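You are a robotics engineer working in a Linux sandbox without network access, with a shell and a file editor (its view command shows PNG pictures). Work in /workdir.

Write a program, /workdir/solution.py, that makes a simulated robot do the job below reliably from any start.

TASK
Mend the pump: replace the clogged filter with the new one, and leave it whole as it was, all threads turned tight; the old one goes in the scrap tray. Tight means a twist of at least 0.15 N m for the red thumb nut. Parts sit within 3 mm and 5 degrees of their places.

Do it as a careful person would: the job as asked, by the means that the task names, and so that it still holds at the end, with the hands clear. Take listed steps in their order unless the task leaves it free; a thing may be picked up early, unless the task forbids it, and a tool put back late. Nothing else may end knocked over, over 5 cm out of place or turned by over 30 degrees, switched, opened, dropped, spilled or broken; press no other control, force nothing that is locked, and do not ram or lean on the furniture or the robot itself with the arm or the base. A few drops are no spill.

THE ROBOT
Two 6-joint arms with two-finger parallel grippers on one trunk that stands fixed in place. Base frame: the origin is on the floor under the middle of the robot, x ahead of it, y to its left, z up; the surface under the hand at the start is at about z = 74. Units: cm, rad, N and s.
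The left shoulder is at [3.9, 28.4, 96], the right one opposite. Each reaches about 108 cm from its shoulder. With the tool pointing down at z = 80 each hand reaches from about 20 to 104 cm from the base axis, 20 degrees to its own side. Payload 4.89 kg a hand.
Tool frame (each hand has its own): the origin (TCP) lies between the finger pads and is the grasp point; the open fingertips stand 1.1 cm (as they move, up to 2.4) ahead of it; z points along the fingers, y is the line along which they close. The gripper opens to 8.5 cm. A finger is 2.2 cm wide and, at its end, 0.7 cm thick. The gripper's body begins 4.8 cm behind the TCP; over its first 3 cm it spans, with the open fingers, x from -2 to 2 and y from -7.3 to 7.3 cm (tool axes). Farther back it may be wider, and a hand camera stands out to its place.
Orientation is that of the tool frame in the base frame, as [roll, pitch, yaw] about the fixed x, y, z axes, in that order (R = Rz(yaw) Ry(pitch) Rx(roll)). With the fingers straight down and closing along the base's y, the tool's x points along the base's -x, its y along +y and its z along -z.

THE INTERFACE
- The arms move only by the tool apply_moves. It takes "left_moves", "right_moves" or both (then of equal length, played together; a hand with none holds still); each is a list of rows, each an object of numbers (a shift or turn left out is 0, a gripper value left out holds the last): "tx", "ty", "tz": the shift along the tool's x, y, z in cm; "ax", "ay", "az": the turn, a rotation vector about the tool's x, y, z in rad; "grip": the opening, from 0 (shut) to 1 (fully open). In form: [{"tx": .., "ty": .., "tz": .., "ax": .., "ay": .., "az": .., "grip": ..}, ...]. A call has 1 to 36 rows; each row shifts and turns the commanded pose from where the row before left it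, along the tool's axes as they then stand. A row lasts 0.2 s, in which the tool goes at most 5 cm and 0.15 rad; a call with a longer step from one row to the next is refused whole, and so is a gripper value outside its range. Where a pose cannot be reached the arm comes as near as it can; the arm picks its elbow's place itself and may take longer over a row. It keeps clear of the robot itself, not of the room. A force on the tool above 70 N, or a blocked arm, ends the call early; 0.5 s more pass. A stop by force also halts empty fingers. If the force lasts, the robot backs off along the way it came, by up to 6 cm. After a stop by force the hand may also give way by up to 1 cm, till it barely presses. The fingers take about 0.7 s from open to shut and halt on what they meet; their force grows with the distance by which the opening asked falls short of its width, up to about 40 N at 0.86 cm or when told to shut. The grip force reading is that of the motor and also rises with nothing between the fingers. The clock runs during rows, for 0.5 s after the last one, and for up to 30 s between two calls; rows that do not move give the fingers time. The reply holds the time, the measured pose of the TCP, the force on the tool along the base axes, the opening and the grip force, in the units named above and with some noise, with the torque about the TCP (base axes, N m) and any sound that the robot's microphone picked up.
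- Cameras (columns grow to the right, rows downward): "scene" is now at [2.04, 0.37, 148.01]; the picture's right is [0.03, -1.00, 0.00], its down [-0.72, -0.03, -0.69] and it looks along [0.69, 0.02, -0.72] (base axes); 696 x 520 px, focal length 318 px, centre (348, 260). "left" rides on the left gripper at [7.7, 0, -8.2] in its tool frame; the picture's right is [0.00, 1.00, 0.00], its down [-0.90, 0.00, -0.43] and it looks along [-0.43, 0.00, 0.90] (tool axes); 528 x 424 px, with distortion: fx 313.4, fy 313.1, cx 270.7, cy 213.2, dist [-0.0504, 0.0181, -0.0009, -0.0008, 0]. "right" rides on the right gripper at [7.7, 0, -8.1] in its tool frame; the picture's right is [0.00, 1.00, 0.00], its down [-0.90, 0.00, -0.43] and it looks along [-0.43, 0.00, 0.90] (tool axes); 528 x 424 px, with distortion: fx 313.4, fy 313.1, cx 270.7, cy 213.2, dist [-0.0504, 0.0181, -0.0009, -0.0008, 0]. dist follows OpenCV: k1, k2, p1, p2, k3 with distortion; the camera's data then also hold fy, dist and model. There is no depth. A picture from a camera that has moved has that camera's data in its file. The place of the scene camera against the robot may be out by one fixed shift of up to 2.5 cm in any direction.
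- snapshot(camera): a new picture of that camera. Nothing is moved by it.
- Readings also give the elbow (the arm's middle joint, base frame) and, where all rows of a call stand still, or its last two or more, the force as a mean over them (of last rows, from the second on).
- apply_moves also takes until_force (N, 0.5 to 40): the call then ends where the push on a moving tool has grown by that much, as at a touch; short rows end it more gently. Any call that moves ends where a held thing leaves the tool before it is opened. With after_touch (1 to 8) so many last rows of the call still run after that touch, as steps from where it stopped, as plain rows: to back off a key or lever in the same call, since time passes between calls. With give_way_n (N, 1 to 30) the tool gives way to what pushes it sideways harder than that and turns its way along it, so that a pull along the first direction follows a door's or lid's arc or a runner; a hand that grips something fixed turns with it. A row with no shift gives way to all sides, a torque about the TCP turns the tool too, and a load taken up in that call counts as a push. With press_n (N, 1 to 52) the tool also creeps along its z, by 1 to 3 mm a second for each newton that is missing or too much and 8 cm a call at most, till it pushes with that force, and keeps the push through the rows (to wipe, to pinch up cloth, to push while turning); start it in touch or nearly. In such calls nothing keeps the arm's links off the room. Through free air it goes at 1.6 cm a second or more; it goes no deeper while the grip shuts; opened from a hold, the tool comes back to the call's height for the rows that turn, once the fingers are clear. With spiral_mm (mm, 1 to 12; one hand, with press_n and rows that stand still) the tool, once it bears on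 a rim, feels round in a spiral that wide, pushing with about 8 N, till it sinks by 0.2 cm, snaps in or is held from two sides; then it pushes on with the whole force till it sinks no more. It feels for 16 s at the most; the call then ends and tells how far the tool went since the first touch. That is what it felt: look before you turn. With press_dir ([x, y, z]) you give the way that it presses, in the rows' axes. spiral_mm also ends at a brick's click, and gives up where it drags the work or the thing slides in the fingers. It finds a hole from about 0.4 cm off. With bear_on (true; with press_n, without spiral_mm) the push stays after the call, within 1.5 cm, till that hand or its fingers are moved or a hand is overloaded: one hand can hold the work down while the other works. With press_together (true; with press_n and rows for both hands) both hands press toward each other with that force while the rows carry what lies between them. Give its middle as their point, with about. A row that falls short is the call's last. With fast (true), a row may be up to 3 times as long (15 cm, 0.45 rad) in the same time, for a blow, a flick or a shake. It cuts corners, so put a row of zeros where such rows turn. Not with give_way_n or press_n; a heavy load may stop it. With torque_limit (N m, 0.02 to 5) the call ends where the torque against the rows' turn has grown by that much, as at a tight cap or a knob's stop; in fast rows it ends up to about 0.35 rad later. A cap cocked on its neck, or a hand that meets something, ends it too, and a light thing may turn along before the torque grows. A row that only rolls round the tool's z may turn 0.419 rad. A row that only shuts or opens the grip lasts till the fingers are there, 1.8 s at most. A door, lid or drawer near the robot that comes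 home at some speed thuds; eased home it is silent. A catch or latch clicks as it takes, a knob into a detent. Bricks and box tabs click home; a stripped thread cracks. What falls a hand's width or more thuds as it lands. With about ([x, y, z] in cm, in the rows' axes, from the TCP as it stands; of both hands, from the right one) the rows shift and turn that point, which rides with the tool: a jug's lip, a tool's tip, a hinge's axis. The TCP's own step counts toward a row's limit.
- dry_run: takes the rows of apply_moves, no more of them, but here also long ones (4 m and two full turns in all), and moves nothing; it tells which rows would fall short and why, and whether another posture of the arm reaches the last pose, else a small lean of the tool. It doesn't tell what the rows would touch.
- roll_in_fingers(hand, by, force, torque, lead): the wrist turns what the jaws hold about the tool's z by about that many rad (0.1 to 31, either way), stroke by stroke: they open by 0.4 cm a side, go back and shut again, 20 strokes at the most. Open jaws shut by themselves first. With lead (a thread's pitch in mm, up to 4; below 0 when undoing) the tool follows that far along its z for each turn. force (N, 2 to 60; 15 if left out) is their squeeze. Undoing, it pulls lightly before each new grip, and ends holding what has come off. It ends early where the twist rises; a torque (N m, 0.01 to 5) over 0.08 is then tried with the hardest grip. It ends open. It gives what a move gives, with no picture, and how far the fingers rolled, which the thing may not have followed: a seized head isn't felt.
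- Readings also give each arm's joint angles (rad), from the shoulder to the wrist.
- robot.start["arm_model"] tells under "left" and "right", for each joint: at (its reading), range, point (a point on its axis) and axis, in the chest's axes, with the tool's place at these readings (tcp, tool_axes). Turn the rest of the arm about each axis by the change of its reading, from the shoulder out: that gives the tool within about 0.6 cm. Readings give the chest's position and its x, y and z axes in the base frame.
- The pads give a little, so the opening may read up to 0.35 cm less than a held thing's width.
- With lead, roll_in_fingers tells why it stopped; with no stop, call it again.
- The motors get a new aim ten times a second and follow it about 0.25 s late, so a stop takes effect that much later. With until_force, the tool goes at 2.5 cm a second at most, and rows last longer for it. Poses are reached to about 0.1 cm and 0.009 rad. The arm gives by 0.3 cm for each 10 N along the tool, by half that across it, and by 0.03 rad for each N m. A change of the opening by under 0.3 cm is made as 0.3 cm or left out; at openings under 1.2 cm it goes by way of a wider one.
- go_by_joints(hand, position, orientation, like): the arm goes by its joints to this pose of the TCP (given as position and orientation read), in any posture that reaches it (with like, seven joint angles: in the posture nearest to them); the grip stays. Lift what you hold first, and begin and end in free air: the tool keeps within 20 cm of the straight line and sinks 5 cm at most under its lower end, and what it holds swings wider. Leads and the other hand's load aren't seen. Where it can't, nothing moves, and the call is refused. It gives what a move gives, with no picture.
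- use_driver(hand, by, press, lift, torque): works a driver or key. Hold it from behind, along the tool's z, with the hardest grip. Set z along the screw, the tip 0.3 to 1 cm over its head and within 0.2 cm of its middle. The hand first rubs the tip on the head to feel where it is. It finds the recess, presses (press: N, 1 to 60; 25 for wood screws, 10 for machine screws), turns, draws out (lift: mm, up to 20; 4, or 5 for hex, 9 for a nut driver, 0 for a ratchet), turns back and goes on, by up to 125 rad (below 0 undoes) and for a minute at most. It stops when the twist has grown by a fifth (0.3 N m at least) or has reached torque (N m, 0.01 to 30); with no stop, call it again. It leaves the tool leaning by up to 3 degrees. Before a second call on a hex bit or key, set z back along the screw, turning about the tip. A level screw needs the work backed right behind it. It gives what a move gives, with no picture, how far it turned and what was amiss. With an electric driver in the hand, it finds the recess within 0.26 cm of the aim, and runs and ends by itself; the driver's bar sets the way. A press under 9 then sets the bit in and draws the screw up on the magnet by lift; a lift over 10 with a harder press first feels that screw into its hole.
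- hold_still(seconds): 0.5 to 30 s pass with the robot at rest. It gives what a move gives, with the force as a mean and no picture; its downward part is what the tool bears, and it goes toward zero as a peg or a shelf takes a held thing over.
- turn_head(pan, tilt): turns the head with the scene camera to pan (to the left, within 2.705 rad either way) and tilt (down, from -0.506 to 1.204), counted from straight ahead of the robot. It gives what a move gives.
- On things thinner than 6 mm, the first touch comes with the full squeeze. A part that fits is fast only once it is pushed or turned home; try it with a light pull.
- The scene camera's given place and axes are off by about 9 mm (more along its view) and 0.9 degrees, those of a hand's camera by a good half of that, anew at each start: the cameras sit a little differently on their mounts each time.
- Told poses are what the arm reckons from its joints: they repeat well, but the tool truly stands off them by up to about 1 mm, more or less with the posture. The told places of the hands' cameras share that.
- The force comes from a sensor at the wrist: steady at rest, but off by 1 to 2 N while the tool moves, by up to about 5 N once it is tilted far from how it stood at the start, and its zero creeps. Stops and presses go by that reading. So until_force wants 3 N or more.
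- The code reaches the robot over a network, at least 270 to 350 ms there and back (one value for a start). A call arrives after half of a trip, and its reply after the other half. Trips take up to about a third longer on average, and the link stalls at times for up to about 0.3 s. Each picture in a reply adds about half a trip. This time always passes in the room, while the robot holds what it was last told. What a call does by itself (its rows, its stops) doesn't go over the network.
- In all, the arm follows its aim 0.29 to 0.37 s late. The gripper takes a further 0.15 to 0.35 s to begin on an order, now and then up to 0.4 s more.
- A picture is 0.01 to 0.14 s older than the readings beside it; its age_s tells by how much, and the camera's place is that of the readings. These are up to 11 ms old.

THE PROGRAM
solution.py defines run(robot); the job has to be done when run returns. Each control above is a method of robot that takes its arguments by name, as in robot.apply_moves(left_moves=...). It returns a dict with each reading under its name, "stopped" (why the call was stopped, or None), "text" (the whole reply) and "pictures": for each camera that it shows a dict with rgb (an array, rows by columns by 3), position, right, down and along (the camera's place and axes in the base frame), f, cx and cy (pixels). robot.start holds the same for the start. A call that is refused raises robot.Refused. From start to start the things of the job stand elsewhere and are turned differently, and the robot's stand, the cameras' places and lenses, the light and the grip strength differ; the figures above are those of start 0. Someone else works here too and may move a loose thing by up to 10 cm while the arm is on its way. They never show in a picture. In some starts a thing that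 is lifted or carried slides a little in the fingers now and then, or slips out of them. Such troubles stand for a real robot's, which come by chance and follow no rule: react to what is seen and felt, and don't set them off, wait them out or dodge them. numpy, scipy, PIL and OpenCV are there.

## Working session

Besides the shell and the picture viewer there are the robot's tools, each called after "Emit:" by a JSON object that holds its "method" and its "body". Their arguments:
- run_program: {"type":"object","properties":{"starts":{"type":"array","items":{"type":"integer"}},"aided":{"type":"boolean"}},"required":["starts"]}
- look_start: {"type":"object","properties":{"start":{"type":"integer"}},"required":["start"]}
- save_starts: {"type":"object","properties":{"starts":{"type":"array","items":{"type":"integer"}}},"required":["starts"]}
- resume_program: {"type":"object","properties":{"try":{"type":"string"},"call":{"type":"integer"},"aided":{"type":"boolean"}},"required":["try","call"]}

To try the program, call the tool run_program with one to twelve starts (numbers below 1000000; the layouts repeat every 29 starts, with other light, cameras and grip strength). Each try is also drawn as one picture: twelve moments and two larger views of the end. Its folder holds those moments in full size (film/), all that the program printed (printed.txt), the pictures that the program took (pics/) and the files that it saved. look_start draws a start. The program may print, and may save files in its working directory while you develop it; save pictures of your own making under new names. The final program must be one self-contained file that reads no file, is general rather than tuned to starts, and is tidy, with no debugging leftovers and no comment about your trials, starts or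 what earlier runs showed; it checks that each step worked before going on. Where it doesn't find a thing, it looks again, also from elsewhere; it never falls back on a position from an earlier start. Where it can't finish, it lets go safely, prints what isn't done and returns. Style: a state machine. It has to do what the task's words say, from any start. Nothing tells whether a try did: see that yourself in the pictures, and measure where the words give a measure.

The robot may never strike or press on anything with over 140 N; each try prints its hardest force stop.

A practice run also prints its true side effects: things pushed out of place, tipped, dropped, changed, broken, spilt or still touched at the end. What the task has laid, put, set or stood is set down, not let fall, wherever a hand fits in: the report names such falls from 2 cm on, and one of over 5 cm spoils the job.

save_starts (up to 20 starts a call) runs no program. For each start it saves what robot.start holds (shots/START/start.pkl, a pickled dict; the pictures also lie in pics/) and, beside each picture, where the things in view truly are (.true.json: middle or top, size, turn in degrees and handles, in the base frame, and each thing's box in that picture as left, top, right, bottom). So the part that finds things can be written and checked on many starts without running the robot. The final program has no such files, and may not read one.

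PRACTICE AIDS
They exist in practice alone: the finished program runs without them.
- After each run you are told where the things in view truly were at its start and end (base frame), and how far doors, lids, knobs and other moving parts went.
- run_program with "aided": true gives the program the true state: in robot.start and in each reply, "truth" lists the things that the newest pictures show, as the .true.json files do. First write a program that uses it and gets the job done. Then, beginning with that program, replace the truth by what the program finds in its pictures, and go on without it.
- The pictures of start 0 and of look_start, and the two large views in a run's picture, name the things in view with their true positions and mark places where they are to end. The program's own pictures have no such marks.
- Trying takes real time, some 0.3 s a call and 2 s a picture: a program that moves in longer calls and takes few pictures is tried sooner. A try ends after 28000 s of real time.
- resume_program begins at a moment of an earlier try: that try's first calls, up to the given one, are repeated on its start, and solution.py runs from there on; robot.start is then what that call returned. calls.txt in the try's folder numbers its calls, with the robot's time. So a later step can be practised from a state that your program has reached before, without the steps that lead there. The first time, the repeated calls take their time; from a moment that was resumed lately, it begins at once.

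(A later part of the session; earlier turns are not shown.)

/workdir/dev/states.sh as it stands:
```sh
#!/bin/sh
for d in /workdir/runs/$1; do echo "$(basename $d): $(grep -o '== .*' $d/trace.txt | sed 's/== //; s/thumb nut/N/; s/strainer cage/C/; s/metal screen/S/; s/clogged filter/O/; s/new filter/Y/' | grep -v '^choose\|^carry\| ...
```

```bash
cd /workdir && cat src/40_arm.py src/45_bench.py; cat mk.sh; cat dev/drops.py dev/sabotage.py
```

```text
# ---------------------------------------------------------------- the arms

class Blocked(Exception):
    """A move through what should have been free air was stopped."""


class Slipped(Exception):
    """The robot stopped a move because the held thing seemed to leave the fingers."""


class Arm:
    """One arm, worked with its closing line level. The robot's rows are steps from the pose last
    commanded, so that pose (aim, aim_axes) is kept here beside the measured one (place, axes)."""
    UPPER_ARM, FOREARM = 42.5, 39.2
    WRIST_UP, WRIST_BACK, WRIST_ASIDE = 24.2, 10.0, 13.4
    ROLL = 2.9            # how far the wrist rolls either way
    TILTS = (-0.7, 1.2)   # how far the hand can tilt at the table before its camera or its body touches
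    WIDE = 8.5
    ROWS = 36

    def __init__(self, robot, side):
        self.robot, self.side, self.sign = robot, side, 1 if side == "left" else -1
        self.base = np.add(robot.start["chest position"], robot.start["arm_model"][side]["point"][0])
        self.mount_error = np.zeros(6)
        self.note(robot.start)
        self.aim, self.aim_axes, self.tilt = self.place, self.axes, 0.0

    def note(self, reply):
        self.stopped = reply["stopped"] or ""
        self.place = np.array(reply[f"{self.side}_position"], float)
        self.axes = Rotation.from_euler("xyz", reply[f"{self.side}_orientation"]).as_matrix()
        self.push = reply[f"{self.side}_force"][2]
        self.twist = reply[f"{self.side}_wrist_torque"][2]
        self.opening = reply[f"{self.side}_opening"]
        self.grip_force = reply[f"{self.side}_gripper_force"]

    # ---- geometry

    def heading(self, place):
        """The direction of the arm's plane when the TCP is at place."""
        x, y = (place - self.base)[:2]
        return np.arctan2(y, x) + self.sign * np.arcsin(self.WRIST_ASIDE / np.hypot(x, y))

    @property
    def yaw(self):
        heading, (x, y, _) = self.heading(self.aim), self.aim_axes[:, 1]
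        return heading + wrapped(np.arctan2(-x, y) - heading)

    def nearest_yaw(self, place, yaw):
        """As near to yaw as the wrist rolls at that place."""
        return float(np.clip(yaw, self.heading(place) - self.ROLL, self.heading(place) + self.ROLL))

    def wrist(self, place, axes):
        """The wrist's three joints, from the tool inward."""
        top = place - self.WRIST_UP * axes[:, 2]
        left = turned(self.heading(top) * UP)[:, 1]
        back = top + self.WRIST_BACK * unit(np.cross(left, axes[:, 2]))
        return top, back, back + self.sign * self.WRIST_ASIDE * left

    def slack(self, place, axes=DOWN):
        """By how much the arm could stretch farther, short of a straight elbow."""
        return self.UPPER_ARM + self.FOREARM - 0.6 - np.linalg.norm(self.wrist(place, axes)[2] - self.base)

    def within_reach(self, place):
        while self.slack(place) < 0:
            place = place + 0.3 * unit(at_height(self.base - place, 0))
        return place

    def clearance(self, place, axes, opening, points):
        """The gap that hand, camera, wrist and arm leave to points and to the table in that pose."""
        top, back, inner = self.wrist(place, axes)
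        folded = unit(inner - back) @ axes[:, 2] > 0.66  # the fingers would come near the forearm
        if folded or self.slack(place, axes) < 0 or unit(back - top) @ axes[:, 0] < np.cos(self.ROLL + 0.05):
            return -100.0
        span, along = np.linalg.norm(inner - self.base), unit(inner - self.base)
        near = (span ** 2 + self.UPPER_ARM ** 2 - self.FOREARM ** 2) / (2 * span)
        bend = np.sqrt(self.UPPER_ARM ** 2 - near ** 2)
        elbow = self.base + near * along + bend * unit(UP - along[2] * along)
        limbs = [(place + axes @ [0, -5.3, -6.8], place + axes @ [0, 5.3, -6.8], 2.3),
                 (place + axes @ [3, 0, -12], place + axes @ [8.2, 0, -9.3], 3.3),
                 (place + axes @ [0, 0, -10], top, 4.2), (top, back, 5.5), (back, inner, 5.5), (inner, elbow, 5.0),
                 (elbow, elbow + back - inner, 6.0), (elbow + back - inner, self.base + back - inner, 6.0)]
        gaps, local = [3 * (min(back[2], top[2]) - 6.5 - TABLE - BOARD_THICK)], (points - place) @ axes
        for one, other, radius in limbs:
            share = np.clip((points - one) @ (other - one) / np.sum((other - one) ** 2), 0, 1)
            gaps.append(np.linalg.norm(points - one - np.outer(share, other - one), axis=1).min() - radius)
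        for box in finger_boxes(opening):
            gaps.append(np.linalg.norm(local - np.clip(local, box.min(axis=0), box.max(axis=0)), axis=1).min())
        return min(gaps)

    # ---- motion

    def follow(self, poses, grips=(), **limits):
        """Go through poses and grips, one a row. Returns False if one of the limits ended the move early."""
        for first in range(0, len(poses), self.ROWS):
            start, rows = self.aim, []
            place, axes = self.aim, self.aim_axes
            for next_place, next_axes in poses[first:first + self.ROWS]:
                step = [*(next_place - place) @ axes, *Rotation.from_matrix(axes.T @ next_axes).as_rotvec()]
                rows.append(dict(zip(("tx", "ty", "tz", "ax", "ay", "az"), np.round(step, 6).tolist())))
                place, axes = next_place, next_axes
            for row, grip in zip(rows, grips[first:]):
                row["grip"] = float(np.clip(grip / self.WIDE, 0, 1))
            self.note(self.robot.apply_moves(**{f"{self.side}_moves": rows}, **limits))
            if "row's line" in self.stopped:
                way = unit(place - start)
                place = start + way * ((self.place - start) @ way)
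            elif self.stopped:
                place, axes = self.place, self.axes
            self.aim, self.aim_axes = place, axes
            if "left the tool" in self.stopped:
                raise Slipped
            if self.stopped and not (limits and "asked" in self.stopped):
                raise Blocked(self.stopped)
            if self.stopped:
                return False
        return True

    def move(self, place, yaw=None, grip=None, step=4.0, tilt=None, **limits):
        """Go straight to place, step cm a row, and roll the wrist to yaw as far as it will go."""
        start, start_yaw = self.aim, self.yaw
        tilt = self.tilt = self.tilt if tilt is None else tilt
        turn = self.nearest_yaw(place, start_yaw if yaw is None else yaw) - start_yaw
        lean = Rotation.from_matrix(self.aim_axes @ tool_axes(start_yaw, tilt).T).as_rotvec()
        count = int(np.ceil(max(np.linalg.norm(place - start) / step, np.linalg.norm(lean) / 0.1, 1)))
        on_the_way = np.sign(turn) * min(abs(turn), 0.145 * count - np.linalg.norm(lean))
        poses = [(start + share * (place - start),
                  turned((1 - share) * lean) @ tool_axes(start_yaw + share * on_the_way, tilt))
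                 for share in np.arange(1, count + 1) / count]
        rolls = np.linspace(on_the_way, turn, int(np.ceil(abs(turn - on_the_way) / (0.14 if tilt else 0.41))) + 1)
        poses += [(place, tool_axes(start_yaw + roll, tilt)) for roll in rolls[1:]]
        return self.follow(poses, [grip] if grip else [], **limits)

    def to_height(self, z, **options):
        return self.move(at_height(self.aim, z), **options)

    def feel_down(self, z, force=4.0, step=0.15):
        """Sink slowly to z. Returns True if the same resistance was met twice on the way."""
        last = np.inf
        while not self.to_height(z, step=step, until_force=force):
            if last - self.place[2] < 0.12:
                return True
            last, step = self.place[2], 0.1
        return False

    def settle(self, place):
        """Go to place and take out what the joints' friction leaves of a sideways error."""
        self.move(place, step=1.0)
        for _ in range(3):
            if apart(self.place, place) < 0.035:
                break
            self.move(self.aim + at_height(place - self.place, 0))

    def screw(self, turn, step=0.41, **limits):
        """Roll the wrist, anticlockwise from above, and rise as a nut does."""
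        rolls = np.linspace(0, turn, int(np.ceil(abs(turn) / step)) + 1)[1:]
        return self.follow([(self.aim + PITCH * roll / (2 * np.pi) * UP, tool_axes(self.yaw + roll)) for roll in rolls],
                           **limits)

    def wait(self, rows=2):
        self.follow([(self.aim, self.aim_axes)] * rows)

    def grip(self, *openings):
        self.follow([(self.aim, self.aim_axes)] * len(openings), openings)

    def look(self):
        view = View(self.robot.snapshot(camera=self.side)["pictures"][self.side], self.mount_error)
        view.hide_fingers(self.place, self.axes, self.opening)
        return view


# ---------------------------------------------------------------- what is known of the bench

class Bench:
    """Where things were last seen."""

    def __init__(self):
        self.pump = np.array([0.0, 0.0, TABLE + BOARD_THICK])  # where the rod's axis meets the board
        self.outlet = 0.0                                      # the direction of the pump's nozzle
        self.stack = [OLD, SCREEN, CAGE, NUT]                  # what is on the rod, from the bottom
        self.loose = {}                                        # the poses of parts that lie about
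        self.fallen = set()                                    # parts not yet set down since they fell
        self.tray = self.leaflet = None
        self.overhead = []                                     # views of the whole board

    @property
    def board(self):
        return self.pump[2]

    def in_tray(self, part):
        return bool(self.tray and part in self.loose and self.tray.holds(self.loose[part][:3], part.radius - 0.5))

    def seat(self, part):
        return self.pump + (part.seat + part.face) * UP

    def pose_of(self, part):
        return poses_of(self.seat(part), UP)[0] if part in self.stack else self.loose[part]

    def find_outlet(self):
        ways = self.pump + 5.5 * UP + np.multiply.outer((4.6, 5.1, 5.6), spokes(72))
        blue = sum(view.coloured("blue", ways).sum(axis=0) for view in self.overhead)
        self.outlet = gaussian_filter1d(blue, 2, mode="wrap").argmax() * 2 * np.pi / 72

    def pump_bodies(self):
        """Points on the cradle, the housing, the nozzle, the stack and the rod."""
        pump, top = self.pump, self.seat([PLATE, *self.stack][-1])
        nozzle = np.array(list(product(np.linspace(3, 6.1, 7), (-0.7, 0.7), (4.9, 6.4))))
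        return [square(pump, 4.15, self.outlet, (0.4, 1.6, 2.8)), square(pump, 2.9, self.outlet, (3.4, 4.4)),
                pump + nozzle @ turned(self.outlet * UP).T, drum(top, 3.1, top[2] - self.board - 4.4),
                drum(pump + ROD_TOP * UP, 0.4, ROD_TOP - OLD.seat)[::8]]

    def bodies(self, but=None):
        """Points on the pump and on each part that lies about."""
        bodies = [] if but in self.stack else self.pump_bodies()
        for part, pose in self.loose.items():
            points = outline_points(part, pose, 30)[0]
            bodies += [np.concatenate([points, (points[:30] + points[30:60]) / 2])] if part != but else []
        return bodies

    def obstacles(self, but=None):
        things = [thing.points() for thing in (self.leaflet, self.tray) if thing]
        return np.concatenate([self.pump[None], *things, *self.bodies(but)])

    def unobstructed(self, view):
        """The view without the leaflet, whose drawings look like the parts."""
        return view.without([self.leaflet.points()] if self.leaflet else [])

    def candidates(self, view, part, near, reach, tilts):
        """Fits of a part that lies in the tray, on the board, aslant on the board's edge or on the table."""
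        for floor, tilt in product((self.board, self.board - BOARD_THICK), tilts):
            rise = part.extent(np.array([np.sin(tilt), 0, np.cos(tilt)]), -UP)
            for seen in lying_fits(view, part, at_height(near, floor + rise), reach, tilt):
                around = seen.place + (part.radius + 1.2) * spokes(36)
                board, same = (view.share(colour, around) for colour in ("teal", part.colour))
                if self.tray and self.tray.holds(seen.place, 1.0):
                    place = view.on_plane(view.project(seen.place), self.tray.floor + rise * UP)[0]
                    seen = fit_outline(view, part, [*place, *seen.pose[3:]])
                elif board < 0.1 if floor == self.board else board > 0.45:
                    continue
                elif board < 0.9 and seen.in_view > 0.8:
                    aslant = fit_outline(view, part, seen.pose, FREE)
                    seen = aslant if aslant.axis @ seen.axis < 0.995 and aslant.support > seen.support + 0.08 else seen
                if seen.merit > 0.75 + 0.3 * same:
                    yield seen

    def sightings(self, view, part, near, reach, tilts=(0.0,)):
        """The likely fits of a loose part within reach of near. Nut and cage may also have fallen onto the pump."""
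        view, taken = self.unobstructed(view), [pose for other, pose in self.loose.items() if other != part]
        found = [seen for seen in self.candidates(view.without(self.pump_bodies()), part, near, reach, tilts)
                 if all(apart(seen.place, place) > 2.5 for place in taken)
                 and all(apart(point, self.pump) > 3.5 for point in face_points(part, seen.pose))]
        if part in self.fallen & {NUT, CAGE} and apart(near, self.pump) < CAGE.radius + 1.5:
            tip = self.pump + ROD_TOP * UP
            found += hanging_fits(view, tip) if part is CAGE else lying_fits(view, NUT, self.seat(NUT), CAGE.radius)
        return [seen for seen in found if seen.sure]

    def sight(self, views, part, near, reach):
        """Look for a loose part within reach of near, and note its pose. Returns whether it was seen."""
        tilts, reach = ((0.0, *part.falls), min(reach, 5.0)) if part in self.fallen else ((0.0,), reach)
        found = [seen for view in views for seen in self.sightings(view, part, near, reach, tilts)]
        if found:
            seen = max(found, key=lambda seen: seen.merit)
            expected = self.loose[part][3:6] if part in self.loose else UP
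            flipped = part is NUT and seen.axis @ expected < 0  # the nut looks the same from both sides
            self.loose[part] = poses_of(seen.place - part.face * seen.axis, -seen.axis)[0] if flipped else seen.pose
        return bool(found)

    def leads(self, view, part):
        """Places in a wide view that deserve a closer look, with their promise: where the part's
        outline shows, and patches of its colour and size."""
        tilts = [0.0] + [tilt for tilt in part.falls if tilt != ON_SIDE and part in self.fallen]
        leads = [(seen.merit ** 3, seen.place) for seen in self.sightings(view, part, self.pump, 50, tilts)]
        view, cell = self.unobstructed(view).without(self.bodies()), 0.25
        grid = level_grid(self.pump + part.height / 2 * UP, 60, cell)
        shown = view.shows(grid).astype(np.float32)
        coloured = view.coloured(part.colour, grid) * (1 - view.coloured("teal", grid))
        distance = np.linalg.norm(level_grid(np.zeros(3), 2 * part.radius, cell), axis=-1) / part.radius
        inside, around = (band.astype(np.float32) / band.sum() for band in (distance < 0.9, abs(distance - 1.75) < 0.25))
        score = (cv2.filter2D(coloured, -1, inside)
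                 - 1.5 * cv2.filter2D(coloured, -1, around) / np.maximum(cv2.filter2D(shown, -1, around), 0.05))
        for _ in range(3):
            place = grid[np.unravel_index(score.argmax(), score.shape)]
            leads += [(score.max(), place)] if score.max() > 0.3 else []
            score[np.linalg.norm(grid - place, axis=-1) < 6] = 0
        return leads

    def has_moved(self, view, part):
        """Whether the view shows that a loose part is no longer at its place."""
        face = face_points(part, self.loose[part])
        return view.shows(face).all() and view.share(part.colour, face) < 0.6

    def refresh(self, view, but=None):
        """Follow loose parts that someone has moved."""
        for part, pose in list(self.loose.items()):
            if part != but and self.has_moved(self.unobstructed(view), part):
                self.sight([view], part, pose[:3], STRAY)

    def free_spots(self, radius):
        """Places on the bare board with room for the fingers round a part, the nearest to the pump first."""
        cell = 1.0
        grid = level_grid(self.pump, 30, cell)
        bare = np.max([view.coloured("teal", grid) for view in self.overhead], axis=0)
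        disc = (np.linalg.norm(level_grid(np.zeros(3), radius + 2, cell), axis=-1) <= radius + 2).astype(np.float32)
        spots = grid[cv2.filter2D(bare, -1, disc / disc.sum(), borderType=cv2.BORDER_CONSTANT) > 0.97]
        spots = spots[cKDTree(self.obstacles()[:, :2]).query(spots[:, :2])[0] > radius + 3]
        return spots[np.argsort(np.linalg.norm(spots - self.pump, axis=1))]


# ---------------------------------------------------------------- taking and holding parts

@dataclass
class Grasp:
    """A way to take a part. One that has fallen over is taken across its rim."""
    part: Part
    upright: bool
    yaw: float
    tilt: float = 0.0
    cramped: bool = False
    lie: float = 0.0      # the part's tilt once it is set down again
    gap: float = 0.0      # what the arm leaves to other things
    merit: float = -np.inf

    @property
    def width(self):
        return self.part.width if self.upright else max(self.part.width, 2 * self.part.radius)

    @property
    def opening(self):
        return self.width + 0.8 if self.cramped else opening_for(self.width)

    @property
    def axes(self):
        return tool_axes(self.yaw, self.tilt)

    def place(self, pose):
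        """Of the TCP in the grip, for the part in that pose."""
        part, place, axis = self.part, pose[:3], unit(pose[3:6])
        tips = place + ((part.tips - part.face) * UP if self.upright else 0.9 * self.axes[:, 2] - part.face / 2 * axis)
        tips[2] = max(tips[2], place[2] - part.extent(axis, -UP) + 0.3 + 1.1 * abs(np.sin(self.tilt)))
        return tips - tip_lead(self.width - part.soft * part.squeeze) * self.axes[:, 2]

    def hover(self, pose):
        """Of the TCP, with the open fingers a centimetre over the part."""
        fingers = tip_lead(self.opening) * np.cos(self.tilt) + 1.1 * abs(np.sin(self.tilt))
        return at_height(self.place(pose), pose[2] + self.part.extent(unit(pose[3:6]), UP) + 1.0 + fingers)


@dataclass
class Hold:
    """How a part sits in the fingers: its place and its axis in the tool's frame."""
    place: np.ndarray
    axis: np.ndarray

    @classmethod
    def of(cls, arm, pose):
        centred = np.array([1, 0, 1])  # along y the fingers centre and right it
        return cls((pose[:3] - arm.place) @ arm.axes * centred, unit(pose[3:6] @ arm.axes * centred))

    @property
    def swing(self):
        """The tilt of the tool at which the part stands upright."""
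        return np.arctan2(self.axis[0], -self.axis[2])

    @property
    def askew(self):
        return abs(self.place[0]) > 0.6 or abs(self.swing) > 0.12


def way_down(part, swing):
    """The tilt of the tool that sets a held part down as nearly upright as can be, and the part's tilt then."""
    if abs(swing) < 0.3:
        return 0.0, 0.0
    middle, period = np.mean(Arm.TILTS), 2 * max(part.falls)
    for lie in (0.0, *part.falls):
        wanted = middle + min(wrapped(swing - middle + np.array([-lie, lie]), period), key=abs)
        tilt = float(np.clip(wanted, *Arm.TILTS))
        if abs(wanted - tilt) < (1.3 if part.face < 1 else 0.45):  # from so far off it tips the right way
            break
    return tilt, lie


def room_for(arm, place, yaw, tilt, opening, points):
    """The gap that the arm leaves to points when it tilts above place and comes down to it."""
    gap = arm.clearance(arm.within_reach(place + 14 * UP), tool_axes(yaw), opening, points)
    for rise, lean in [(0, tilt), (2, tilt), (7, tilt)] + ([(11, tilt / 2)] if tilt else []):
        if gap > 0:
            gap = min(gap, arm.clearance(place + rise * UP, tool_axes(yaw, lean), opening, points))
    return gap


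def yaws_for(arm, place, count):
    """The present yaw and others that the wrist can take at place, the nearest first."""
    yaws = arm.heading(place) + np.linspace(-1, 1, count) * (Arm.ROLL - 0.1)
    return sorted([np.clip(arm.yaw, yaws[0], yaws[-1]), *yaws], key=lambda yaw: abs(yaw - arm.yaw))


def best_grasp(arm, part, pose, points, cramped=False):
    """The grasp that leaves room to points, rights a fallen part the most and turns the wrist the least.
    Where it is cramped, the fingers open less, and the hand may tilt a little for an upright part too."""
    axis, heading = unit(pose[3:6]), arm.heading(pose[:3])
    upright, yaws = axis[2] > 0.92, yaws_for(arm, pose[:3], 37)
    if abs(axis[2]) < 0.92:
        yaws = heading + wrapped(np.arctan2(axis[1], axis[0]) - heading + np.array([0, np.pi]))
    best = Grasp(part, upright, arm.yaw)
    tilts = (-0.7, -0.35, 0.0, 0.6, 1.2) if not upright else (0.0, -0.35, 0.35) if cramped else (0.0,)
    for yaw, tilt in product(yaws, tilts):
        grasp = Grasp(part, upright, arm.nearest_yaw(pose[:3], yaw), tilt, cramped)
        grasp.gap = room_for(arm, grasp.place(pose), grasp.yaw, tilt, grasp.opening, points) - 0.5 * abs(tilt)
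        x, _, z = axis @ grasp.axes
        end_tilt, grasp.lie = (0.0, 0.0) if upright else way_down(part, np.arctan2(x, -z))
        awkward = 0.1 * abs(yaw - arm.yaw) + 0.5 * max(abs(yaw - heading) - 2.4, 0)
        grasp.merit = (10 * min(grasp.gap, 0.5) + min(grasp.gap, 3.0) - awkward
                       - 5 * grasp.lie - abs(end_tilt) - 0.5 * abs(tilt))
        best = max(best, grasp, key=lambda option: (option.gap > 0.1, option.merit))
    return best


#!/bin/sh
cd /workdir; if [ "$1" = final ]; then cat src/*.py > solution.py; else cat src/*.py dev/wrap.py > solution.py; fi; python3 -c "import solution"

# ---- dev: let parts fall at a random moment of a carry
_M = [None]; _D = dict(at=None, gone=0.0, n=0, grip=None, seen=Counter())
_init = Mender.__init__
def _i(self, robot): _init(self, robot); _M[0] = self; _D['rng'] = np.random.default_rng(int(robot.start['left_position'][0] * 100) + SALT)
Mender.__init__ = _i
_follow2 = Arm.follow
def _drop(self, poses, grips=(), **limits):
    m = _M[0]
    if len(grips): _D['grip'] = grips[-1]
    if not m.hold or round(m.robot.start['left_position'][0], 2) in SPARED: _D['at'] = None; return _follow2(self, poses, grips, **limits)
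    if _D['at'] is None:
        _D['gone'] = 0.0; _D['at'] = _D['rng'].uniform(3, 28) if _D['rng'].random() < CHANCE and _D['n'] < MOST and not m.bench.fallen else 1e9
    path = _D['gone'] + np.cumsum(np.linalg.norm(np.diff([self.aim] + [p for p, _ in poses], axis=0), axis=1))
    _D['gone'] = path[-1]
    if limits or path[-1] < _D['at']: return _follow2(self, poses, grips, **limits)
    k = max(int(np.argmax(path >= _D['at'])) - 1, 0); g = _D['grip']; _D['at'] = 1e9; _D['n'] += 1
    some = (list(poses) + [poses[-1]] * 3)[:k + 3]
    with suppress(Slipped): _follow2(self, some, [g] * k + [self.opening + 1.6])
    _log('== DROP', m.part.name, self.place - m.bench.pump)
    with suppress(Slipped): _follow2(self, [(self.aim, self.aim_axes)], [g])
    raise Slipped
Arm.follow = _drop

# ---- dev: drop parts on purpose
_done = set(); _carry = Mender.carry
def carry(self):
    nxt = _carry(self); part, arm, b = self.part, self.arm, self.bench
    rng = np.random.default_rng(int(self.robot.start['left_position'][0] * 100) + len(_done) + SALT)
    if nxt == self.lost or part in _done or part not in VICTIMS or round(self.robot.start["left_position"][0], 2) not in SPARED: return nxt
    _done.add(part); tilt = float(rng.choice(TILTS[part])); h = 5 + 11 * max(tilt - 1.2, 0) * 1.8; P = b.obstacles()
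    for spot in rng.permutation(b.free_spots(part.radius)):
        for yaw in yaws_for(arm, spot, 19):
            if arm.slack(spot + 22 * UP) > 1 and abs(abs(yaw - arm.heading(spot)) - 1.57) > (0.5 if tilt > 1.25 else 0) and all(arm.clearance(spot + z * UP, tool_axes(yaw, t), 6, P) > 2 for z, t in ((h, tilt), (22, tilt), (22, .75 * tilt), (22, tilt / 2), (22, tilt / 4), (17, 0))):
                _STATE[0] = 'sabotage:' + part.name; _log('== SABOTAGE', part.name, tilt, spot, yaw)
                self.travel(spot + 22 * UP, yaw); arm.move(arm.aim, tilt=tilt); arm.move(spot + h * UP)
                self.let_go(); arm.grip(8.5); arm.move(spot + 22 * UP); arm.move(arm.aim, tilt=0.0)
                return self.lost
    return nxt
Mender.carry = carry
_choose = Mender.choose
def choose(self):
    nxt = _choose(self)
    if STOP and len(_done) == len(VICTIMS) and not self.bench.fallen: print('all righted'); return None
    return nxt
Mender.choose = choose
```

```bash
cd /workdir && ./mk.sh && cat dev/drops.py dev/sabotage.py >> solution.py && echo "SALT=0; CHANCE=0.35; MOST=3; SPARED=(66.35,53.04,64.71,53.07); VICTIMS=(NUT,); TILTS={NUT:[1.4]}; STOP=False" >> solution.py && python3 -c "import solution"; cat dev/wrap.py; ls runs | tail -5
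```

```text
# ---- dev wrapper
import pickle as _pickle, time as _time, traceback as _tb
_run = run
class _Rec:
    def __init__(s, robot):
        s._r = robot; s.start = robot.start; s.Refused = robot.Refused; s._f = open('log.pkl', 'wb'); s._n = 0; s.t = 0
        s._put('start', {}, robot.start)
    def _put(s, name, kw, r):
        q = dict(r); q['pictures'] = {c: {k: v for k, v in p.items() if k != 'rgb'} for c, p in (r.get('pictures') or {}).items()}
        s.t = r.get('time_s', s.t)
        _pickle.dump((s._n, name, kw, q, _STATE[0]), s._f); s._f.flush(); s._n += 1
    def __getattr__(s, name):
        def call(**kw):
            r = getattr(s._r, name)(**kw); s._put(name, kw, r); return r
        return call
_STATE = ['']; _REC = [None]
def _log(*a):
    with open('trace.txt', 'a') as f: print(f'#{_REC[0]._n-1} {_REC[0].t:.0f}s', *a, file=f)
np.set_printoptions(suppress=True, precision=2, linewidth=200)
def _show(v):
    try: return _show1(v)
    except Exception: return '?'
def _show1(v):
    if isinstance(v, Sighting): return f'<{v.pose[:3]}{"" if v.tilt == 0 else v.axis} s{v.support:.2f} d{v.detail:.1f} v{v.in_view:.2f} c{v.colour:.2f}>'
    if isinstance(v, Grasp): return f'grasp yaw{v.yaw:.2f} tilt{v.tilt} lie{v.lie:.1f} gap{v.gap:.1f}'
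    if isinstance(v, Part): return v.name
    if isinstance(v, View): return 'view'
    if isinstance(v, Arm): return v.side
    if isinstance(v, (float, np.floating)): return f'{v:.2f}'
    if isinstance(v, (tuple, list)): return '(' + ','.join(map(_show, v)) + ')'
    if isinstance(v, np.ndarray) and v.size > 9: return 'array'
    if isinstance(v, np.ndarray): return str(v.ravel())
    return getattr(v, '__name__', None) or str(v)
def _trace(cls, name, state=False):
    f = getattr(cls, name, None)
    if f is None: return
    def g(self, *a, **k):
        if state:
            _STATE[0] = name + ':' + (self.part.name if getattr(self, 'part', None) else ''); _log('==', _STATE[0])
            with open('mounts.pkl', 'wb') as m: _pickle.dump({x.side: x.mount_error for x in self.arms}, m)
        try: r = f(self, *a, **k)
        except Exception as e: _log('  ', name, 'raised', repr(e)[:200]); raise
        if not state: _log('  ', name, '' if name == 'note' else _show(a), '->', _show(r), *([self.place] if cls is Arm else []))
        return r
    g.__name__ = name; setattr(cls, name, g)
for _n in 'survey gauge take_stock choose look_again hemmed_in make_room unscrew fetch align_helper carry park scrap thread seat start_nut turn_over lost screw tighten inspect search back_off retire give_up right'.split(): _trace(Mender, _n, True)
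for _n in 'approach free_spot straddle_nut close_on comes_off look_closely'.split(): _trace(Mender, _n)
_trace(Bench, 'sightings'); _trace(Bench, 'leads')
def _tracef(name):
    f = globals()[name]
    def g(*a, **k):
        r = f(*a, **k)
        if not _STATE[0].startswith('gauge'): _log('  ', name, '->', _show(r), *([(r.place - a[0].tool[0]) @ a[0].tool[1] - [0, 0, a[1].grip_height]] if r and name == 'find_held' else []))
        return r
    globals()[name] = g
_tracef('find_held'); _tracef('locate')
for _n in 'feel_down settle'.split(): _trace(Arm, _n)
_follow = Arm.follow
def _f(self, *a, **k):
    try: return _follow(self, *a, **k)
    finally:
        with open('aims.txt', 'a') as f: print(_REC[0]._n - 1, *self.aim.round(3), round(self.yaw, 3), file=f)
Arm.follow = _f
def run(robot):
    _REC[0] = _Rec(robot); t = _time.time()
    try: _run(_REC[0])
    except Exception: _log(_tb.format_exc()); print(_tb.format_exc()[-200:])
    _log('end real', round(_time.time() - t), 'cpu', round(_time.process_time()))
024_start217
024_start23
024_start24
024_start40
024_start41
```

Emit:
{"method": "run_program", "body": {"starts": [34,35,40,41,212,24], "aided": true}}

```text
start 34: the program ran to its end; ended at 769 s after 414 calls; force stops 0; side effects: none; picture: runs/025_start34/film.png
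truly, at the start (base frame, cm): intake plate middle [70.5, -7.0, 81.5], turned 90.0 degrees; new filter middle [60.7, -23.9, 76.0], turned 78.0 degrees; strainer cage middle [70.5, -7.0, 83.7], turned 90.0 degrees; red thumb nut middle [70.5, -7.0, 86.3], turned 90.0 degrees; clogged filter middle [70.5, -7.0, 83.0], turned 90.0 degrees; scrap tray top [64.5, 13.5, 75.3], turned 90.0 degrees; scrap tray middle [64.5, 13.5, 76.0], turned 90.0 degrees; pump head middle [70.5, -5.6, 80.8], turned 90.0 degrees; pump board middle [70.5, -7.0, 75.8], turned 90.0 degrees; pump leaflet middle [39.4, 0.5, 87.3], turned 95.0 degrees; yellow t-shirt middle [70.0, 48.1, 74.2], its own corners (two of the hem, then the upper outer ends) [[53.3, 25.0, 74.2], [86.6, 25.0, 74.2], [95.2, 59.6, 74.3], [44.8, 59.6, 74.3]], the middle of its top edge [70.0, 68.4, 74.2], 100% lying open
truly, at the end (base frame, cm): intake plate middle [70.5, -6.9, 81.5], turned 89.0 degrees; new filter middle [70.4, -6.9, 83.0], turned 81.0 degrees; strainer cage middle [70.5, -6.9, 83.7], turned 123.0 degrees; red thumb nut middle [70.5, -7.0, 86.3], turned 175.0 degrees; clogged filter middle [64.7, 13.7, 76.4], turned 124.0 degrees; scrap tray top [64.5, 13.5, 75.3], turned 90.0 degrees; yellow t-shirt middle [70.0, 48.1, 74.2], its own corners (two of the hem, then the upper outer ends) [[53.3, 25.0, 74.2], [86.6, 25.0, 74.2], [95.2, 59.6, 74.3], [44.8, 59.6, 74.3]], the middle of its top edge [70.0, 68.4, 74.2], 100% lying open
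The pump is mended; the nut was tightened with 0.29 N m.

start 35: the program ran to its end; ended at 941 s after 502 calls; force stops 0; side effects: none; picture: runs/025_start35/film.png
truly, at the start (base frame, cm): intake plate middle [79.5, 2.0, 81.5], turned -90.0 degrees; new filter middle [87.0, 17.8, 76.0], turned -144.0 degrees; strainer cage middle [79.5, 2.0, 83.7], turned -90.0 degrees; red thumb nut middle [79.5, 2.0, 86.3], turned -90.0 degrees; clogged filter middle [79.5, 2.0, 83.0], turned -90.0 degrees; scrap tray top [85.5, -18.5, 75.3], turned -90.0 degrees; pump head middle [79.5, 0.5, 80.8], turned -90.0 degrees
truly, at the end (base frame, cm): intake plate middle [79.5, 1.9, 81.5], turned -90.0 degrees; new filter middle [79.5, 1.8, 83.0], turned -145.0 degrees; metal screen middle [79.4, 1.9, 84.7], turned 5.0 degrees; strainer cage middle [76.8, 9.6, 76.7], turned 113.0 degrees; red thumb nut middle [71.0, -0.8, 75.6], turned -39.0 degrees; clogged filter middle [85.9, -18.4, 76.4], turned -30.0 degrees; scrap tray top [85.5, -18.5, 75.3], turned -90.0 degrees
Not done: the thumb nut is not on the pump; the nut is not known to be seated and tight

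start 40: the program ran to its end; ended at 700 s after 377 calls; force stops 0; side effects: none; picture: runs/025_start40/film.png
truly, at the start (base frame, cm): intake plate middle [75.5, -7.0, 81.5], turned 90.0 degrees; new filter middle [75.1, -16.1, 76.0], turned -34.0 degrees; strainer cage middle [75.5, -7.0, 83.7], turned 90.0 degrees; red thumb nut middle [75.5, -7.0, 86.3], turned 90.0 degrees; clogged filter middle [75.5, -7.0, 83.0], turned 90.0 degrees; scrap tray top [69.5, 13.5, 75.3], turned 90.0 degrees; scrap tray middle [69.5, 13.5, 76.0], turned 90.0 degrees; pump head middle [75.5, -5.6, 80.8], turned 90.0 degrees; pump leaflet middle [44.6, -8.3, 87.3], turned 91.0 degrees; pump board middle [75.5, -7.0, 75.8], turned 90.0 degrees; yellow t-shirt middle [75.0, 48.1, 74.2], its own corners (two of the hem, then the upper outer ends) [[58.3, 25.0, 74.2], [91.6, 25.0, 74.2], [100.2, 59.6, 74.3], [49.8, 59.6, 74.3]], the middle of its top edge [75.0, 68.4, 74.2], 100% lying open
truly, at the end (base frame, cm): intake plate middle [75.5, -7.0, 81.5], turned 90.0 degrees; new filter middle [75.4, -7.0, 83.0], turned -39.0 degrees; strainer cage middle [75.4, -7.1, 83.7], turned -166.0 degrees; red thumb nut middle [75.5, -7.0, 86.3], turned -34.0 degrees; clogged filter middle [69.9, 13.6, 76.4], turned 106.0 degrees; scrap tray top [69.5, 13.5, 75.3], turned 90.0 degrees; yellow t-shirt middle [75.0, 48.1, 74.2], its own corners (two of the hem, then the upper outer ends) [[58.3, 25.0, 74.2], [91.6, 25.0, 74.2], [100.2, 59.6, 74.3], [49.8, 59.6, 74.3]], the middle of its top edge [75.0, 68.4, 74.2], 100% lying open; pump leaflet middle [44.6, -8.3, 87.3], turned 91.0 degrees
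The pump is mended; the nut was tightened with 0.32 N m.

start 41: the program ran to its end; ended at 719 s after 376 calls; force stops 0; side effects: none; picture: runs/025_start41/film.png
truly, at the start (base frame, cm): intake plate middle [75.5, -12.0, 81.5], turned 90.0 degrees; new filter middle [66.4, -17.3, 76.0], turned -25.0 degrees; metal screen middle [75.5, -12.0, 84.7], turned 90.0 degrees; strainer cage middle [75.5, -12.0, 83.7], turned 90.0 degrees; red thumb nut middle [75.5, -12.0, 86.3], turned 90.0 degrees; clogged filter middle [75.5, -12.0, 83.0], turned 90.0 degrees; scrap tray top [69.5, 8.5, 75.3], turned 90.0 degrees; pump leaflet middle [43.8, -7.1, 87.3], turned 86.0 degrees; scrap tray middle [69.5, 8.5, 76.0], turned 90.0 degrees; pump head middle [75.5, -10.5, 80.8], turned 90.0 degrees; pump board middle [75.5, -12.0, 75.8], turned 90.0 degrees
truly, at the end (base frame, cm): intake plate middle [75.4, -12.0, 81.5], turned 89.0 degrees; new filter middle [75.5, -11.9, 83.0], turned -29.0 degrees; metal screen middle [75.5, -11.9, 84.7], turned 123.0 degrees; strainer cage middle [75.5, -11.9, 83.7], turned -111.0 degrees; red thumb nut middle [75.5, -12.0, 86.3], turned -171.0 degrees; clogged filter middle [69.2, 8.4, 76.4], turned 112.0 degrees; scrap tray top [69.5, 8.5, 75.3], turned 90.0 degrees; yellow t-shirt middle [75.0, 43.2, 74.2], its own corners (two of the hem, then the upper outer ends) [[58.3, 20.0, 74.2], [91.6, 20.0, 74.2], [100.2, 54.6, 74.3], [49.7, 54.6, 74.3]], the middle of its top edge [75.0, 63.4, 74.2], 100% lying open; pump leaflet middle [43.8, -7.1, 87.3], turned 86.0 degrees
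The pump is mended; the nut was tightened with 0.32 N m.

start 212: the program ran to its end; ended at 691 s after 355 calls; force stops 0; side effects: none; picture: runs/025_start212/film.png
truly, at the start (base frame, cm): intake plate middle [79.5, 2.0, 81.5], turned -90.0 degrees; new filter middle [82.0, 16.1, 76.0], turned 122.0 degrees; strainer cage middle [79.5, 2.0, 83.7], turned -90.0 degrees; red thumb nut middle [79.5, 2.0, 86.3], turned -90.0 degrees; clogged filter middle [79.5, 2.0, 83.0], turned -90.0 degrees; scrap tray top [85.5, -18.5, 75.3], turned -90.0 degrees; scrap tray middle [85.5, -18.5, 76.0], turned -90.0 degrees; pump head middle [79.5, 0.5, 80.8], turned -90.0 degrees; pump board middle [79.5, 2.0, 75.8], turned -90.0 degrees
truly, at the end (base frame, cm): intake plate middle [79.6, 1.9, 81.5], turned -90.0 degrees; new filter middle [79.6, 1.9, 83.0], turned -173.0 degrees; metal screen middle [80.5, 2.7, 86.5], turned -100.0 degrees; strainer cage middle [73.5, 12.1, 76.7], turned -35.0 degrees; red thumb nut middle [70.5, -1.0, 75.6], turned -108.0 degrees; clogged filter middle [85.9, -18.8, 76.4], turned -43.0 degrees; scrap tray top [85.5, -18.5, 75.3], turned -90.0 degrees
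Not done: the metal screen is not on the pump; the strainer cage is not on the pump; the thumb nut is not on the pump; the nut is not known to be seated and tight

start 24: the program ran to its end; ended at 803 s after 413 calls; force stops 0; side effects: none; picture: runs/025_start24/film.png
truly, at the start (base frame, cm): intake plate middle [70.5, 8.0, 81.5], turned 90.0 degrees; new filter middle [68.8, -1.1, 76.0], turned -144.0 degrees; strainer cage middle [70.5, 8.0, 83.7], turned 90.0 degrees; red thumb nut middle [70.5, 8.0, 86.3], turned 90.0 degrees; clogged filter middle [70.5, 8.0, 83.0], turned 90.0 degrees; scrap tray top [64.5, 28.5, 75.3], turned 90.0 degrees; pump leaflet middle [41.2, 12.2, 87.3], turned 83.0 degrees; scrap tray middle [64.5, 28.5, 76.0], turned 90.0 degrees; pump head middle [70.5, 9.4, 80.8], turned 90.0 degrees; pump board middle [70.5, 8.0, 75.8], turned 90.0 degrees
truly, at the end (base frame, cm): intake plate middle [70.5, 8.1, 81.5], turned 90.0 degrees; metal screen middle [70.4, 8.1, 84.7], turned -92.0 degrees; strainer cage middle [70.5, 8.0, 83.7], turned 6.0 degrees; red thumb nut middle [70.5, 8.0, 86.3], turned 102.0 degrees; clogged filter middle [64.5, 28.7, 76.4], turned 70.0 degrees; scrap tray top [64.5, 28.5, 75.3], turned 90.0 degrees; scrap tray middle [64.5, 28.5, 76.0], turned 90.0 degrees; pump leaflet middle [41.2, 12.2, 87.3], turned 83.0 degrees; yellow t-shirt middle [70.0, 63.1, 74.2], its own corners (two of the hem, then the upper outer ends) [[53.3, 40.0, 74.2], [86.6, 40.0, 74.2], [95.2, 74.6, 74.3], [44.8, 74.6, 74.3]], the middle of its top edge [70.0, 83.4, 74.2], 100% lying open
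The pump is mended; the nut was tightened with 0.30 N m.
```

```bash
cd /workdir; dev/states.sh '025*' 2500
```

```text
025_start212: unscrew:Nx7 pN DROP lost:N search:N fN lost:N search:N fN pN fC pC fS pS fO align_helper:O fO scrap:O fY back_off:Y fY tY DROP lost:Y search:Y fY tY fS tS DROP lost:S search:S give_up:S 
025_start24: unscrew:Nx7 pN fC pC fS pS DROP lost:S search:S fS pS fO align_helper:O fO scrap:O DROP lost:O search:O fO hemmed_in:O look_again:O search:O fOx2 pO fO scrap:O DROP lost:O search:O fO scrap:O fY tY fS tS fC tC fN tN start_nut:N screw:Nx6 END 
025_start34: unscrew:Nx7 SABOTAGE lost:N search:N fN pN fC pC fS pS fO scrap:O fY tY fS tS fC tC fN tN start_nut:N turn_over:N pN fN pN fN tN start_nut:N screw:Nx7 END 
025_start35: unscrew:Nx7 SABOTAGE lost:N search:N fN pN fC pC fS lost:S fS pS fO align_helper:O fO back_off:O fO scrap:O fY tY fS tS fC tC fN tN start_nut:N turn_over:N pN back_off:N pN back_off:N pN back_off:N pN back_off:N pN back_off:N pN back_off:N pN back_off:N pN back_off:N pN back_off:N pN back_off:N pN back_off:N pN back_off:N pN back_off:N pN back_off:N pN back_off:N pN back_off:N pN back_off:N pN back_off:N pN back_off:N pN back_off:N pN back_off:N give_up:N 
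025_start40: unscrew:Nx7 SABOTAGE lost:N search:N fN pN fC pC fS pS fO scrap:O fY tY fS lost:S fS back_off:S search:S fS lost:S fS back_off:S search:S fS tS fC tC fN tN start_nut:N screw:Nx6 END 
025_start41: unscrew:Nx7 SABOTAGE lost:N search:N fN pN fC pC fS pS fO scrap:O fY tY fS tS fC tC fN tN start_nut:N turn_over:N pN fN pN fN tN start_nut:N screw:Nx6 END 
```

```bash
cd /workdir; grep -n "turn_over" runs/025_start35/trace.txt; awk '/== thread:thumb/{f=1} f' runs/025_start35/trace.txt | cut -c1-220 | head -60
```

```text
193:#302 548s == turn_over:thumb nut
#291 523s == thread:thumb nut
#293 528s    find_held -> <[79.57  2.1  90.4 ][-0.   -0.03  1.  ] s0.93 d0.6 v0.90 c1.00> [-0.08  0.02  0.13]
#295 531s    settle ([79.57  2.03 89.65]) -> None [79.57  2.01 89.66]
#297 536s    feel_down (88.60,6.00) -> False [79.54  2.03 88.57]
#297 536s == start_nut:thumb nut
#301 546s    locate -> <[79.54  2.02 86.89] s0.92 d0.7 v1.00 c1.00>
#302 548s    straddle_nut (2.83) -> 0.11
#302 548s == turn_over:thumb nut
#303 549s    close_on (2.95) -> True
#305 552s    comes_off (0.40) -> True
#305 552s == carry:thumb nut
#307 554s == park:thumb nut
#307 554s    free_spot (1.20,1.57) -> ([74.57 13.05 74.83],1.03)
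#313 568s    feel_down (75.09) -> True [75.49 14.67 80.45]
#313 568s == back_off:thumb nut
#315 573s == carry:thumb nut
#316 573s == park:thumb nut
#316 573s    free_spot (1.20,1.57) -> ([74.57 13.05 74.83],1.03)
#322 585s    feel_down (75.10) -> True [75.55 14.65 80.43]
#322 585s == back_off:thumb nut
#324 590s == carry:thumb nut
#325 590s == park:thumb nut
#325 590s    free_spot (1.20,1.57) -> ([74.57 13.05 74.83],1.03)
#331 603s    feel_down (75.09) -> True [75.55 14.64 80.47]
#331 603s == back_off:thumb nut
#333 607s == carry:thumb nut
#334 607s == park:thumb nut
#334 607s    free_spot (1.20,1.57) -> ([74.57 13.05 74.83],1.03)
#340 620s    feel_down (75.08) -> True [75.58 14.64 80.44]
#340 620s == back_off:thumb nut
#342 625s == carry:thumb nut
#343 625s == park:thumb nut
#343 625s    free_spot (1.20,1.57) -> ([74.57 13.05 74.83],1.03)
#349 637s    feel_down (75.09) -> True [75.57 14.65 80.44]
#349 637s == back_off:thumb nut
#351 642s == carry:thumb nut
#352 642s == park:thumb nut
#352 642s    free_spot (1.20,1.57) -> ([74.57 13.05 74.83],1.03)
#358 655s    feel_down (75.10) -> True [75.59 14.62 80.44]
#358 655s == back_off:thumb nut
#360 660s == carry:thumb nut
#361 660s == park:thumb nut
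#361 660s    free_spot (1.20,1.57) -> ([74.57 13.05 74.83],1.03)
#367 672s    feel_down (75.09) -> True [75.59 14.67 80.43]
#367 672s == back_off:thumb nut
#369 677s == carry:thumb nut
#370 677s == park:thumb nut
#370 677s    free_spot (1.20,1.57) -> ([74.57 13.05 74.83],1.03)
#376 690s    feel_down (75.09) -> True [75.49 14.65 80.43]
#376 690s == back_off:thumb nut
#378 694s == carry:thumb nut
#379 694s == park:thumb nut
#379 694s    free_spot (1.20,1.57) -> ([74.57 13.05 74.83],1.03)
#385 707s    feel_down (75.09) -> True [75.6  14.69 80.43]
#385 707s == back_off:thumb nut
#387 711s == carry:thumb nut
#388 711s == park:thumb nut
#388 711s    free_spot (1.20,1.57) -> ([74.57 13.05 74.83],1.03)
#394 724s    feel_down (75.08) -> True [75.59 14.66 80.43]
#394 724s == back_off:thumb nut
```

View /workdir/runs/025_start35/film.png

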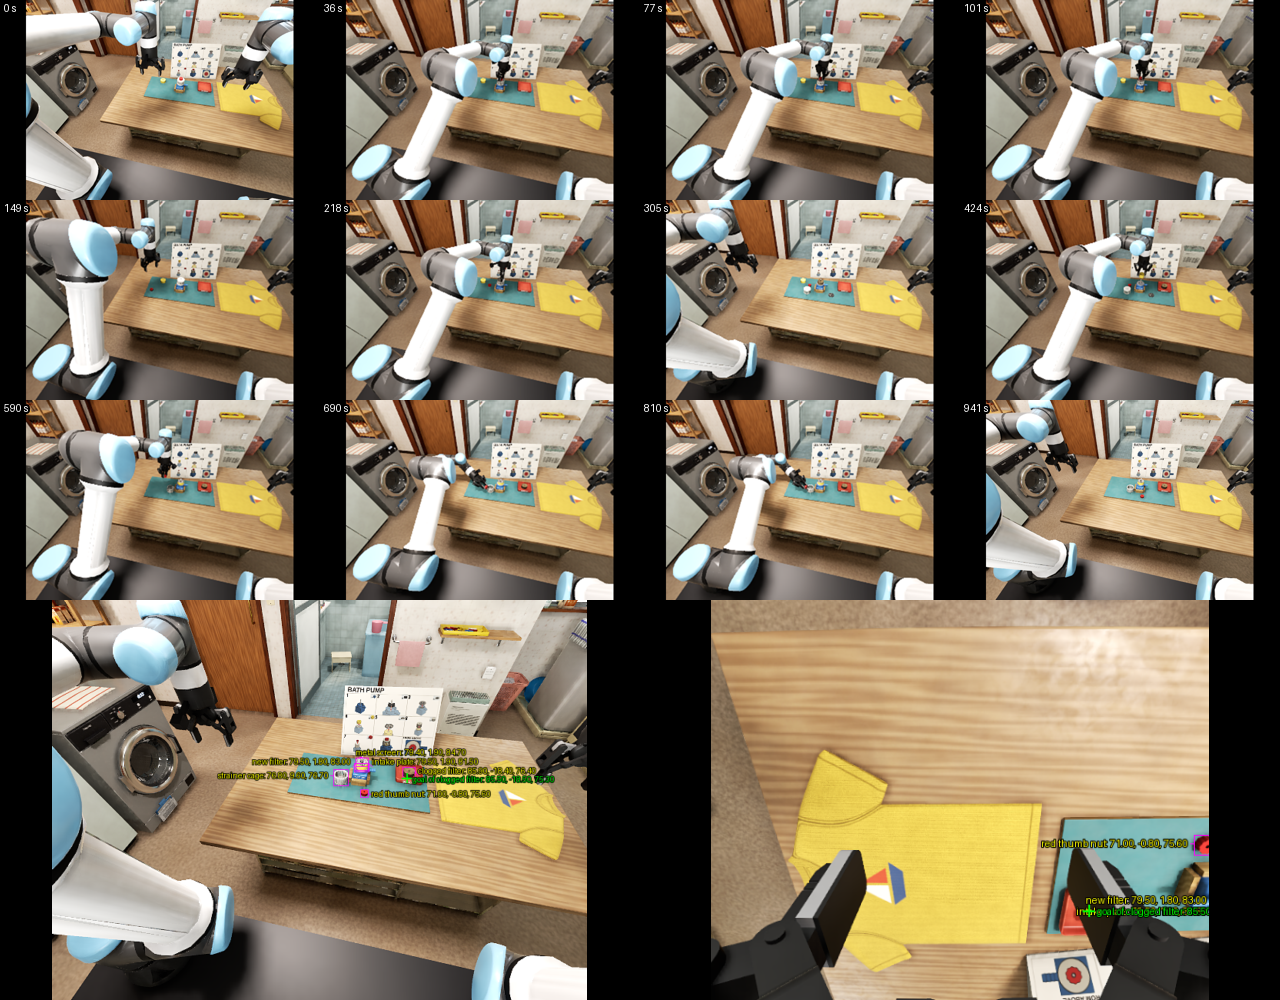

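```bash
cd /workdir && cat /tmp/q.py; python3 /tmp/q.py 025_start35 'strainer cage' 255 316; awk '/== thread:strainer/{f=1} f' runs/025_start35/trace.txt | cut -c1-220 | head -24; ls runs/025_start35/pics | sed -n 60,100p | tr '\n' ' '
```

```text
exec(open('/workdir/dev/lib.py').read())
L=calibrated(sys.argv[1]); name=sys.argv[2]; a,b=int(sys.argv[3]),int(sys.argv[4])
for n,c,st,_ in L.snaps:
    if a<=n<=b:
        t=L.truth(n).get(name)
        if t: print(n,st,{k:v for k,v in t.items() if k not in('name','box','size','handles')})
257 seat:metal screen {'centre': [74.5, 12.0, 76.7], 'yaw': -53.0, 'tilt': 0, 'foot_top_z': [74.9, 78.6]}
260 fetch:strainer cage {'centre': [74.5, 12.0, 76.7], 'yaw': -53.0, 'tilt': 0, 'foot_top_z': [74.9, 78.6]}
262 fetch:strainer cage {'centre': [74.5, 12.0, 76.7], 'yaw': -53.0, 'tilt': 0, 'foot_top_z': [74.9, 78.6]}
268 carry:strainer cage {'centre': [74.5, 12.0, 90.3], 'yaw': -53.0, 'tilt': 0, 'foot_top_z': [88.5, 92.2]}
270 thread:strainer cage {'centre': [79.6, 2.0, 90.3], 'yaw': -53.0, 'tilt': 0, 'foot_top_z': [88.5, 92.2]}
280 seat:strainer cage {'centre': [79.6, 2.0, 83.7], 'yaw': -53.0, 'tilt': 0, 'foot_top_z': [81.9, 85.6]}
283 fetch:thumb nut {'centre': [79.6, 2.0, 83.7], 'yaw': -53.0, 'tilt': 0, 'foot_top_z': [81.9, 85.6]}
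285 fetch:thumb nut {'centre': [79.6, 2.0, 83.7], 'yaw': -53.0, 'tilt': 0, 'foot_top_z': [81.9, 85.6]}
291 carry:thumb nut {'centre': [79.6, 2.0, 83.7], 'yaw': -53.0, 'tilt': 0, 'foot_top_z': [81.9, 85.6]}
293 thread:thumb nut {'centre': [79.6, 2.0, 83.7], 'yaw': -53.0, 'tilt': 0, 'foot_top_z': [81.9, 85.6]}
301 start_nut:thumb nut {'centre': [79.6, 2.0, 83.7], 'yaw': -53.0, 'tilt': 0, 'foot_top_z': [81.9, 85.6]}
307 carry:thumb nut {'centre': [79.6, 2.0, 87.2], 'yaw': -53.0, 'tilt': 0, 'foot_top_z': [85.4, 89.1]}
309 park:thumb nut {'centre': [76.6, 9.5, 76.7], 'yaw': 111.0, 'tilt': 180, 'foot_top_z': [74.9, 78.6]}
316 carry:thumb nut {'centre': [76.6, 9.5, 76.7], 'yaw': 111.0, 'tilt': 180, 'foot_top_z': [74.9, 78.6]}
#268 490s == thread:strainer cage
#270 492s    find_held -> <[79.61  2.   92.01][ 0.01 -0.01  1.  ] s0.97 d0.8 v0.85 c1.00> [-0.01  0.    0.  ]
#275 499s    settle ([79.64  2.01 86.85]) -> None [79.59  2.   86.71]
#277 504s    feel_down (84.90,6.00) -> False [79.62  1.99 85.14]
#277 504s == seat:strainer cage
#280 507s    locate -> <[79.57  2.05 85.53] s0.80 d0.6 v1.00 c1.00>
#280 507s == choose:strainer cage
#280 507s == fetch:thumb nut
#280 507s    approach (thumb nut,[82.48 11.03 76.23 -0.   -0.    1.    0.  ]) -> (left,grasp yaw-1.47 tilt0.0 lie0.0 gap2.5)
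#283 511s    sightings (view,thumb nut,[82.48 11.03 76.23],12.00,(0.00)) -> (<[82.45 11.02 76.23] s0.79 d1.0 v1.00 c1.00>)
#285 514s    sightings (view,thumb nut,[82.45 11.02 76.23],1.00,(0.00)) -> (<[82.48 11.   76.23] s0.94 d1.0 v1.00 c1.00>)
#287 518s    feel_down (77.53) -> False [82.45 11.01 77.55]
#289 521s    close_on (2.95) -> True
#289 521s == carry:thumb nut
#291 523s    find_held -> <[82.5  10.99 90.41][-0.01  0.01  1.  ] s0.93 d0.7 v0.90 c1.00> [-0.01  0.03  0.1 ]
#291 523s == thread:thumb nut
#293 528s    find_held -> <[79.57  2.1  90.4 ][-0.   -0.03  1.  ] s0.93 d0.6 v0.90 c1.00> [-0.08  0.02  0.13]
#295 531s    settle ([79.57  2.03 89.65]) -> None [79.57  2.01 89.66]
#297 536s    feel_down (88.60,6.00) -> False [79.54  2.03 88.57]
#297 536s == start_nut:thumb nut
#301 546s    locate -> <[79.54  2.02 86.89] s0.92 d0.7 v1.00 c1.00>
#302 548s    straddle_nut (2.83) -> 0.11
#302 548s == turn_over:thumb nut
#303 549s    close_on (2.95) -> True
119_left.png 126_left.json 126_left.png 143_left.json 143_left.png 145_left.json 145_left.png 152_left.json 152_left.png 165_left.json 165_left.png 177_left.json 177_left.png 180_left.json 180_left.png 186_left.json 186_left.png 191_right.json 191_right.png 192_right.json 192_right.png 238_right.json 238_right.png 240_right.json 240_right.png 246_right.json 246_right.png 251_left.json 251_left.png 253_left.json 253_left.png 261_left.json 261_left.png 264_left.json 264_left.png 274_left.json 274_left.png 277_left.json 277_left.png 280_left.json 280_left.png 
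```

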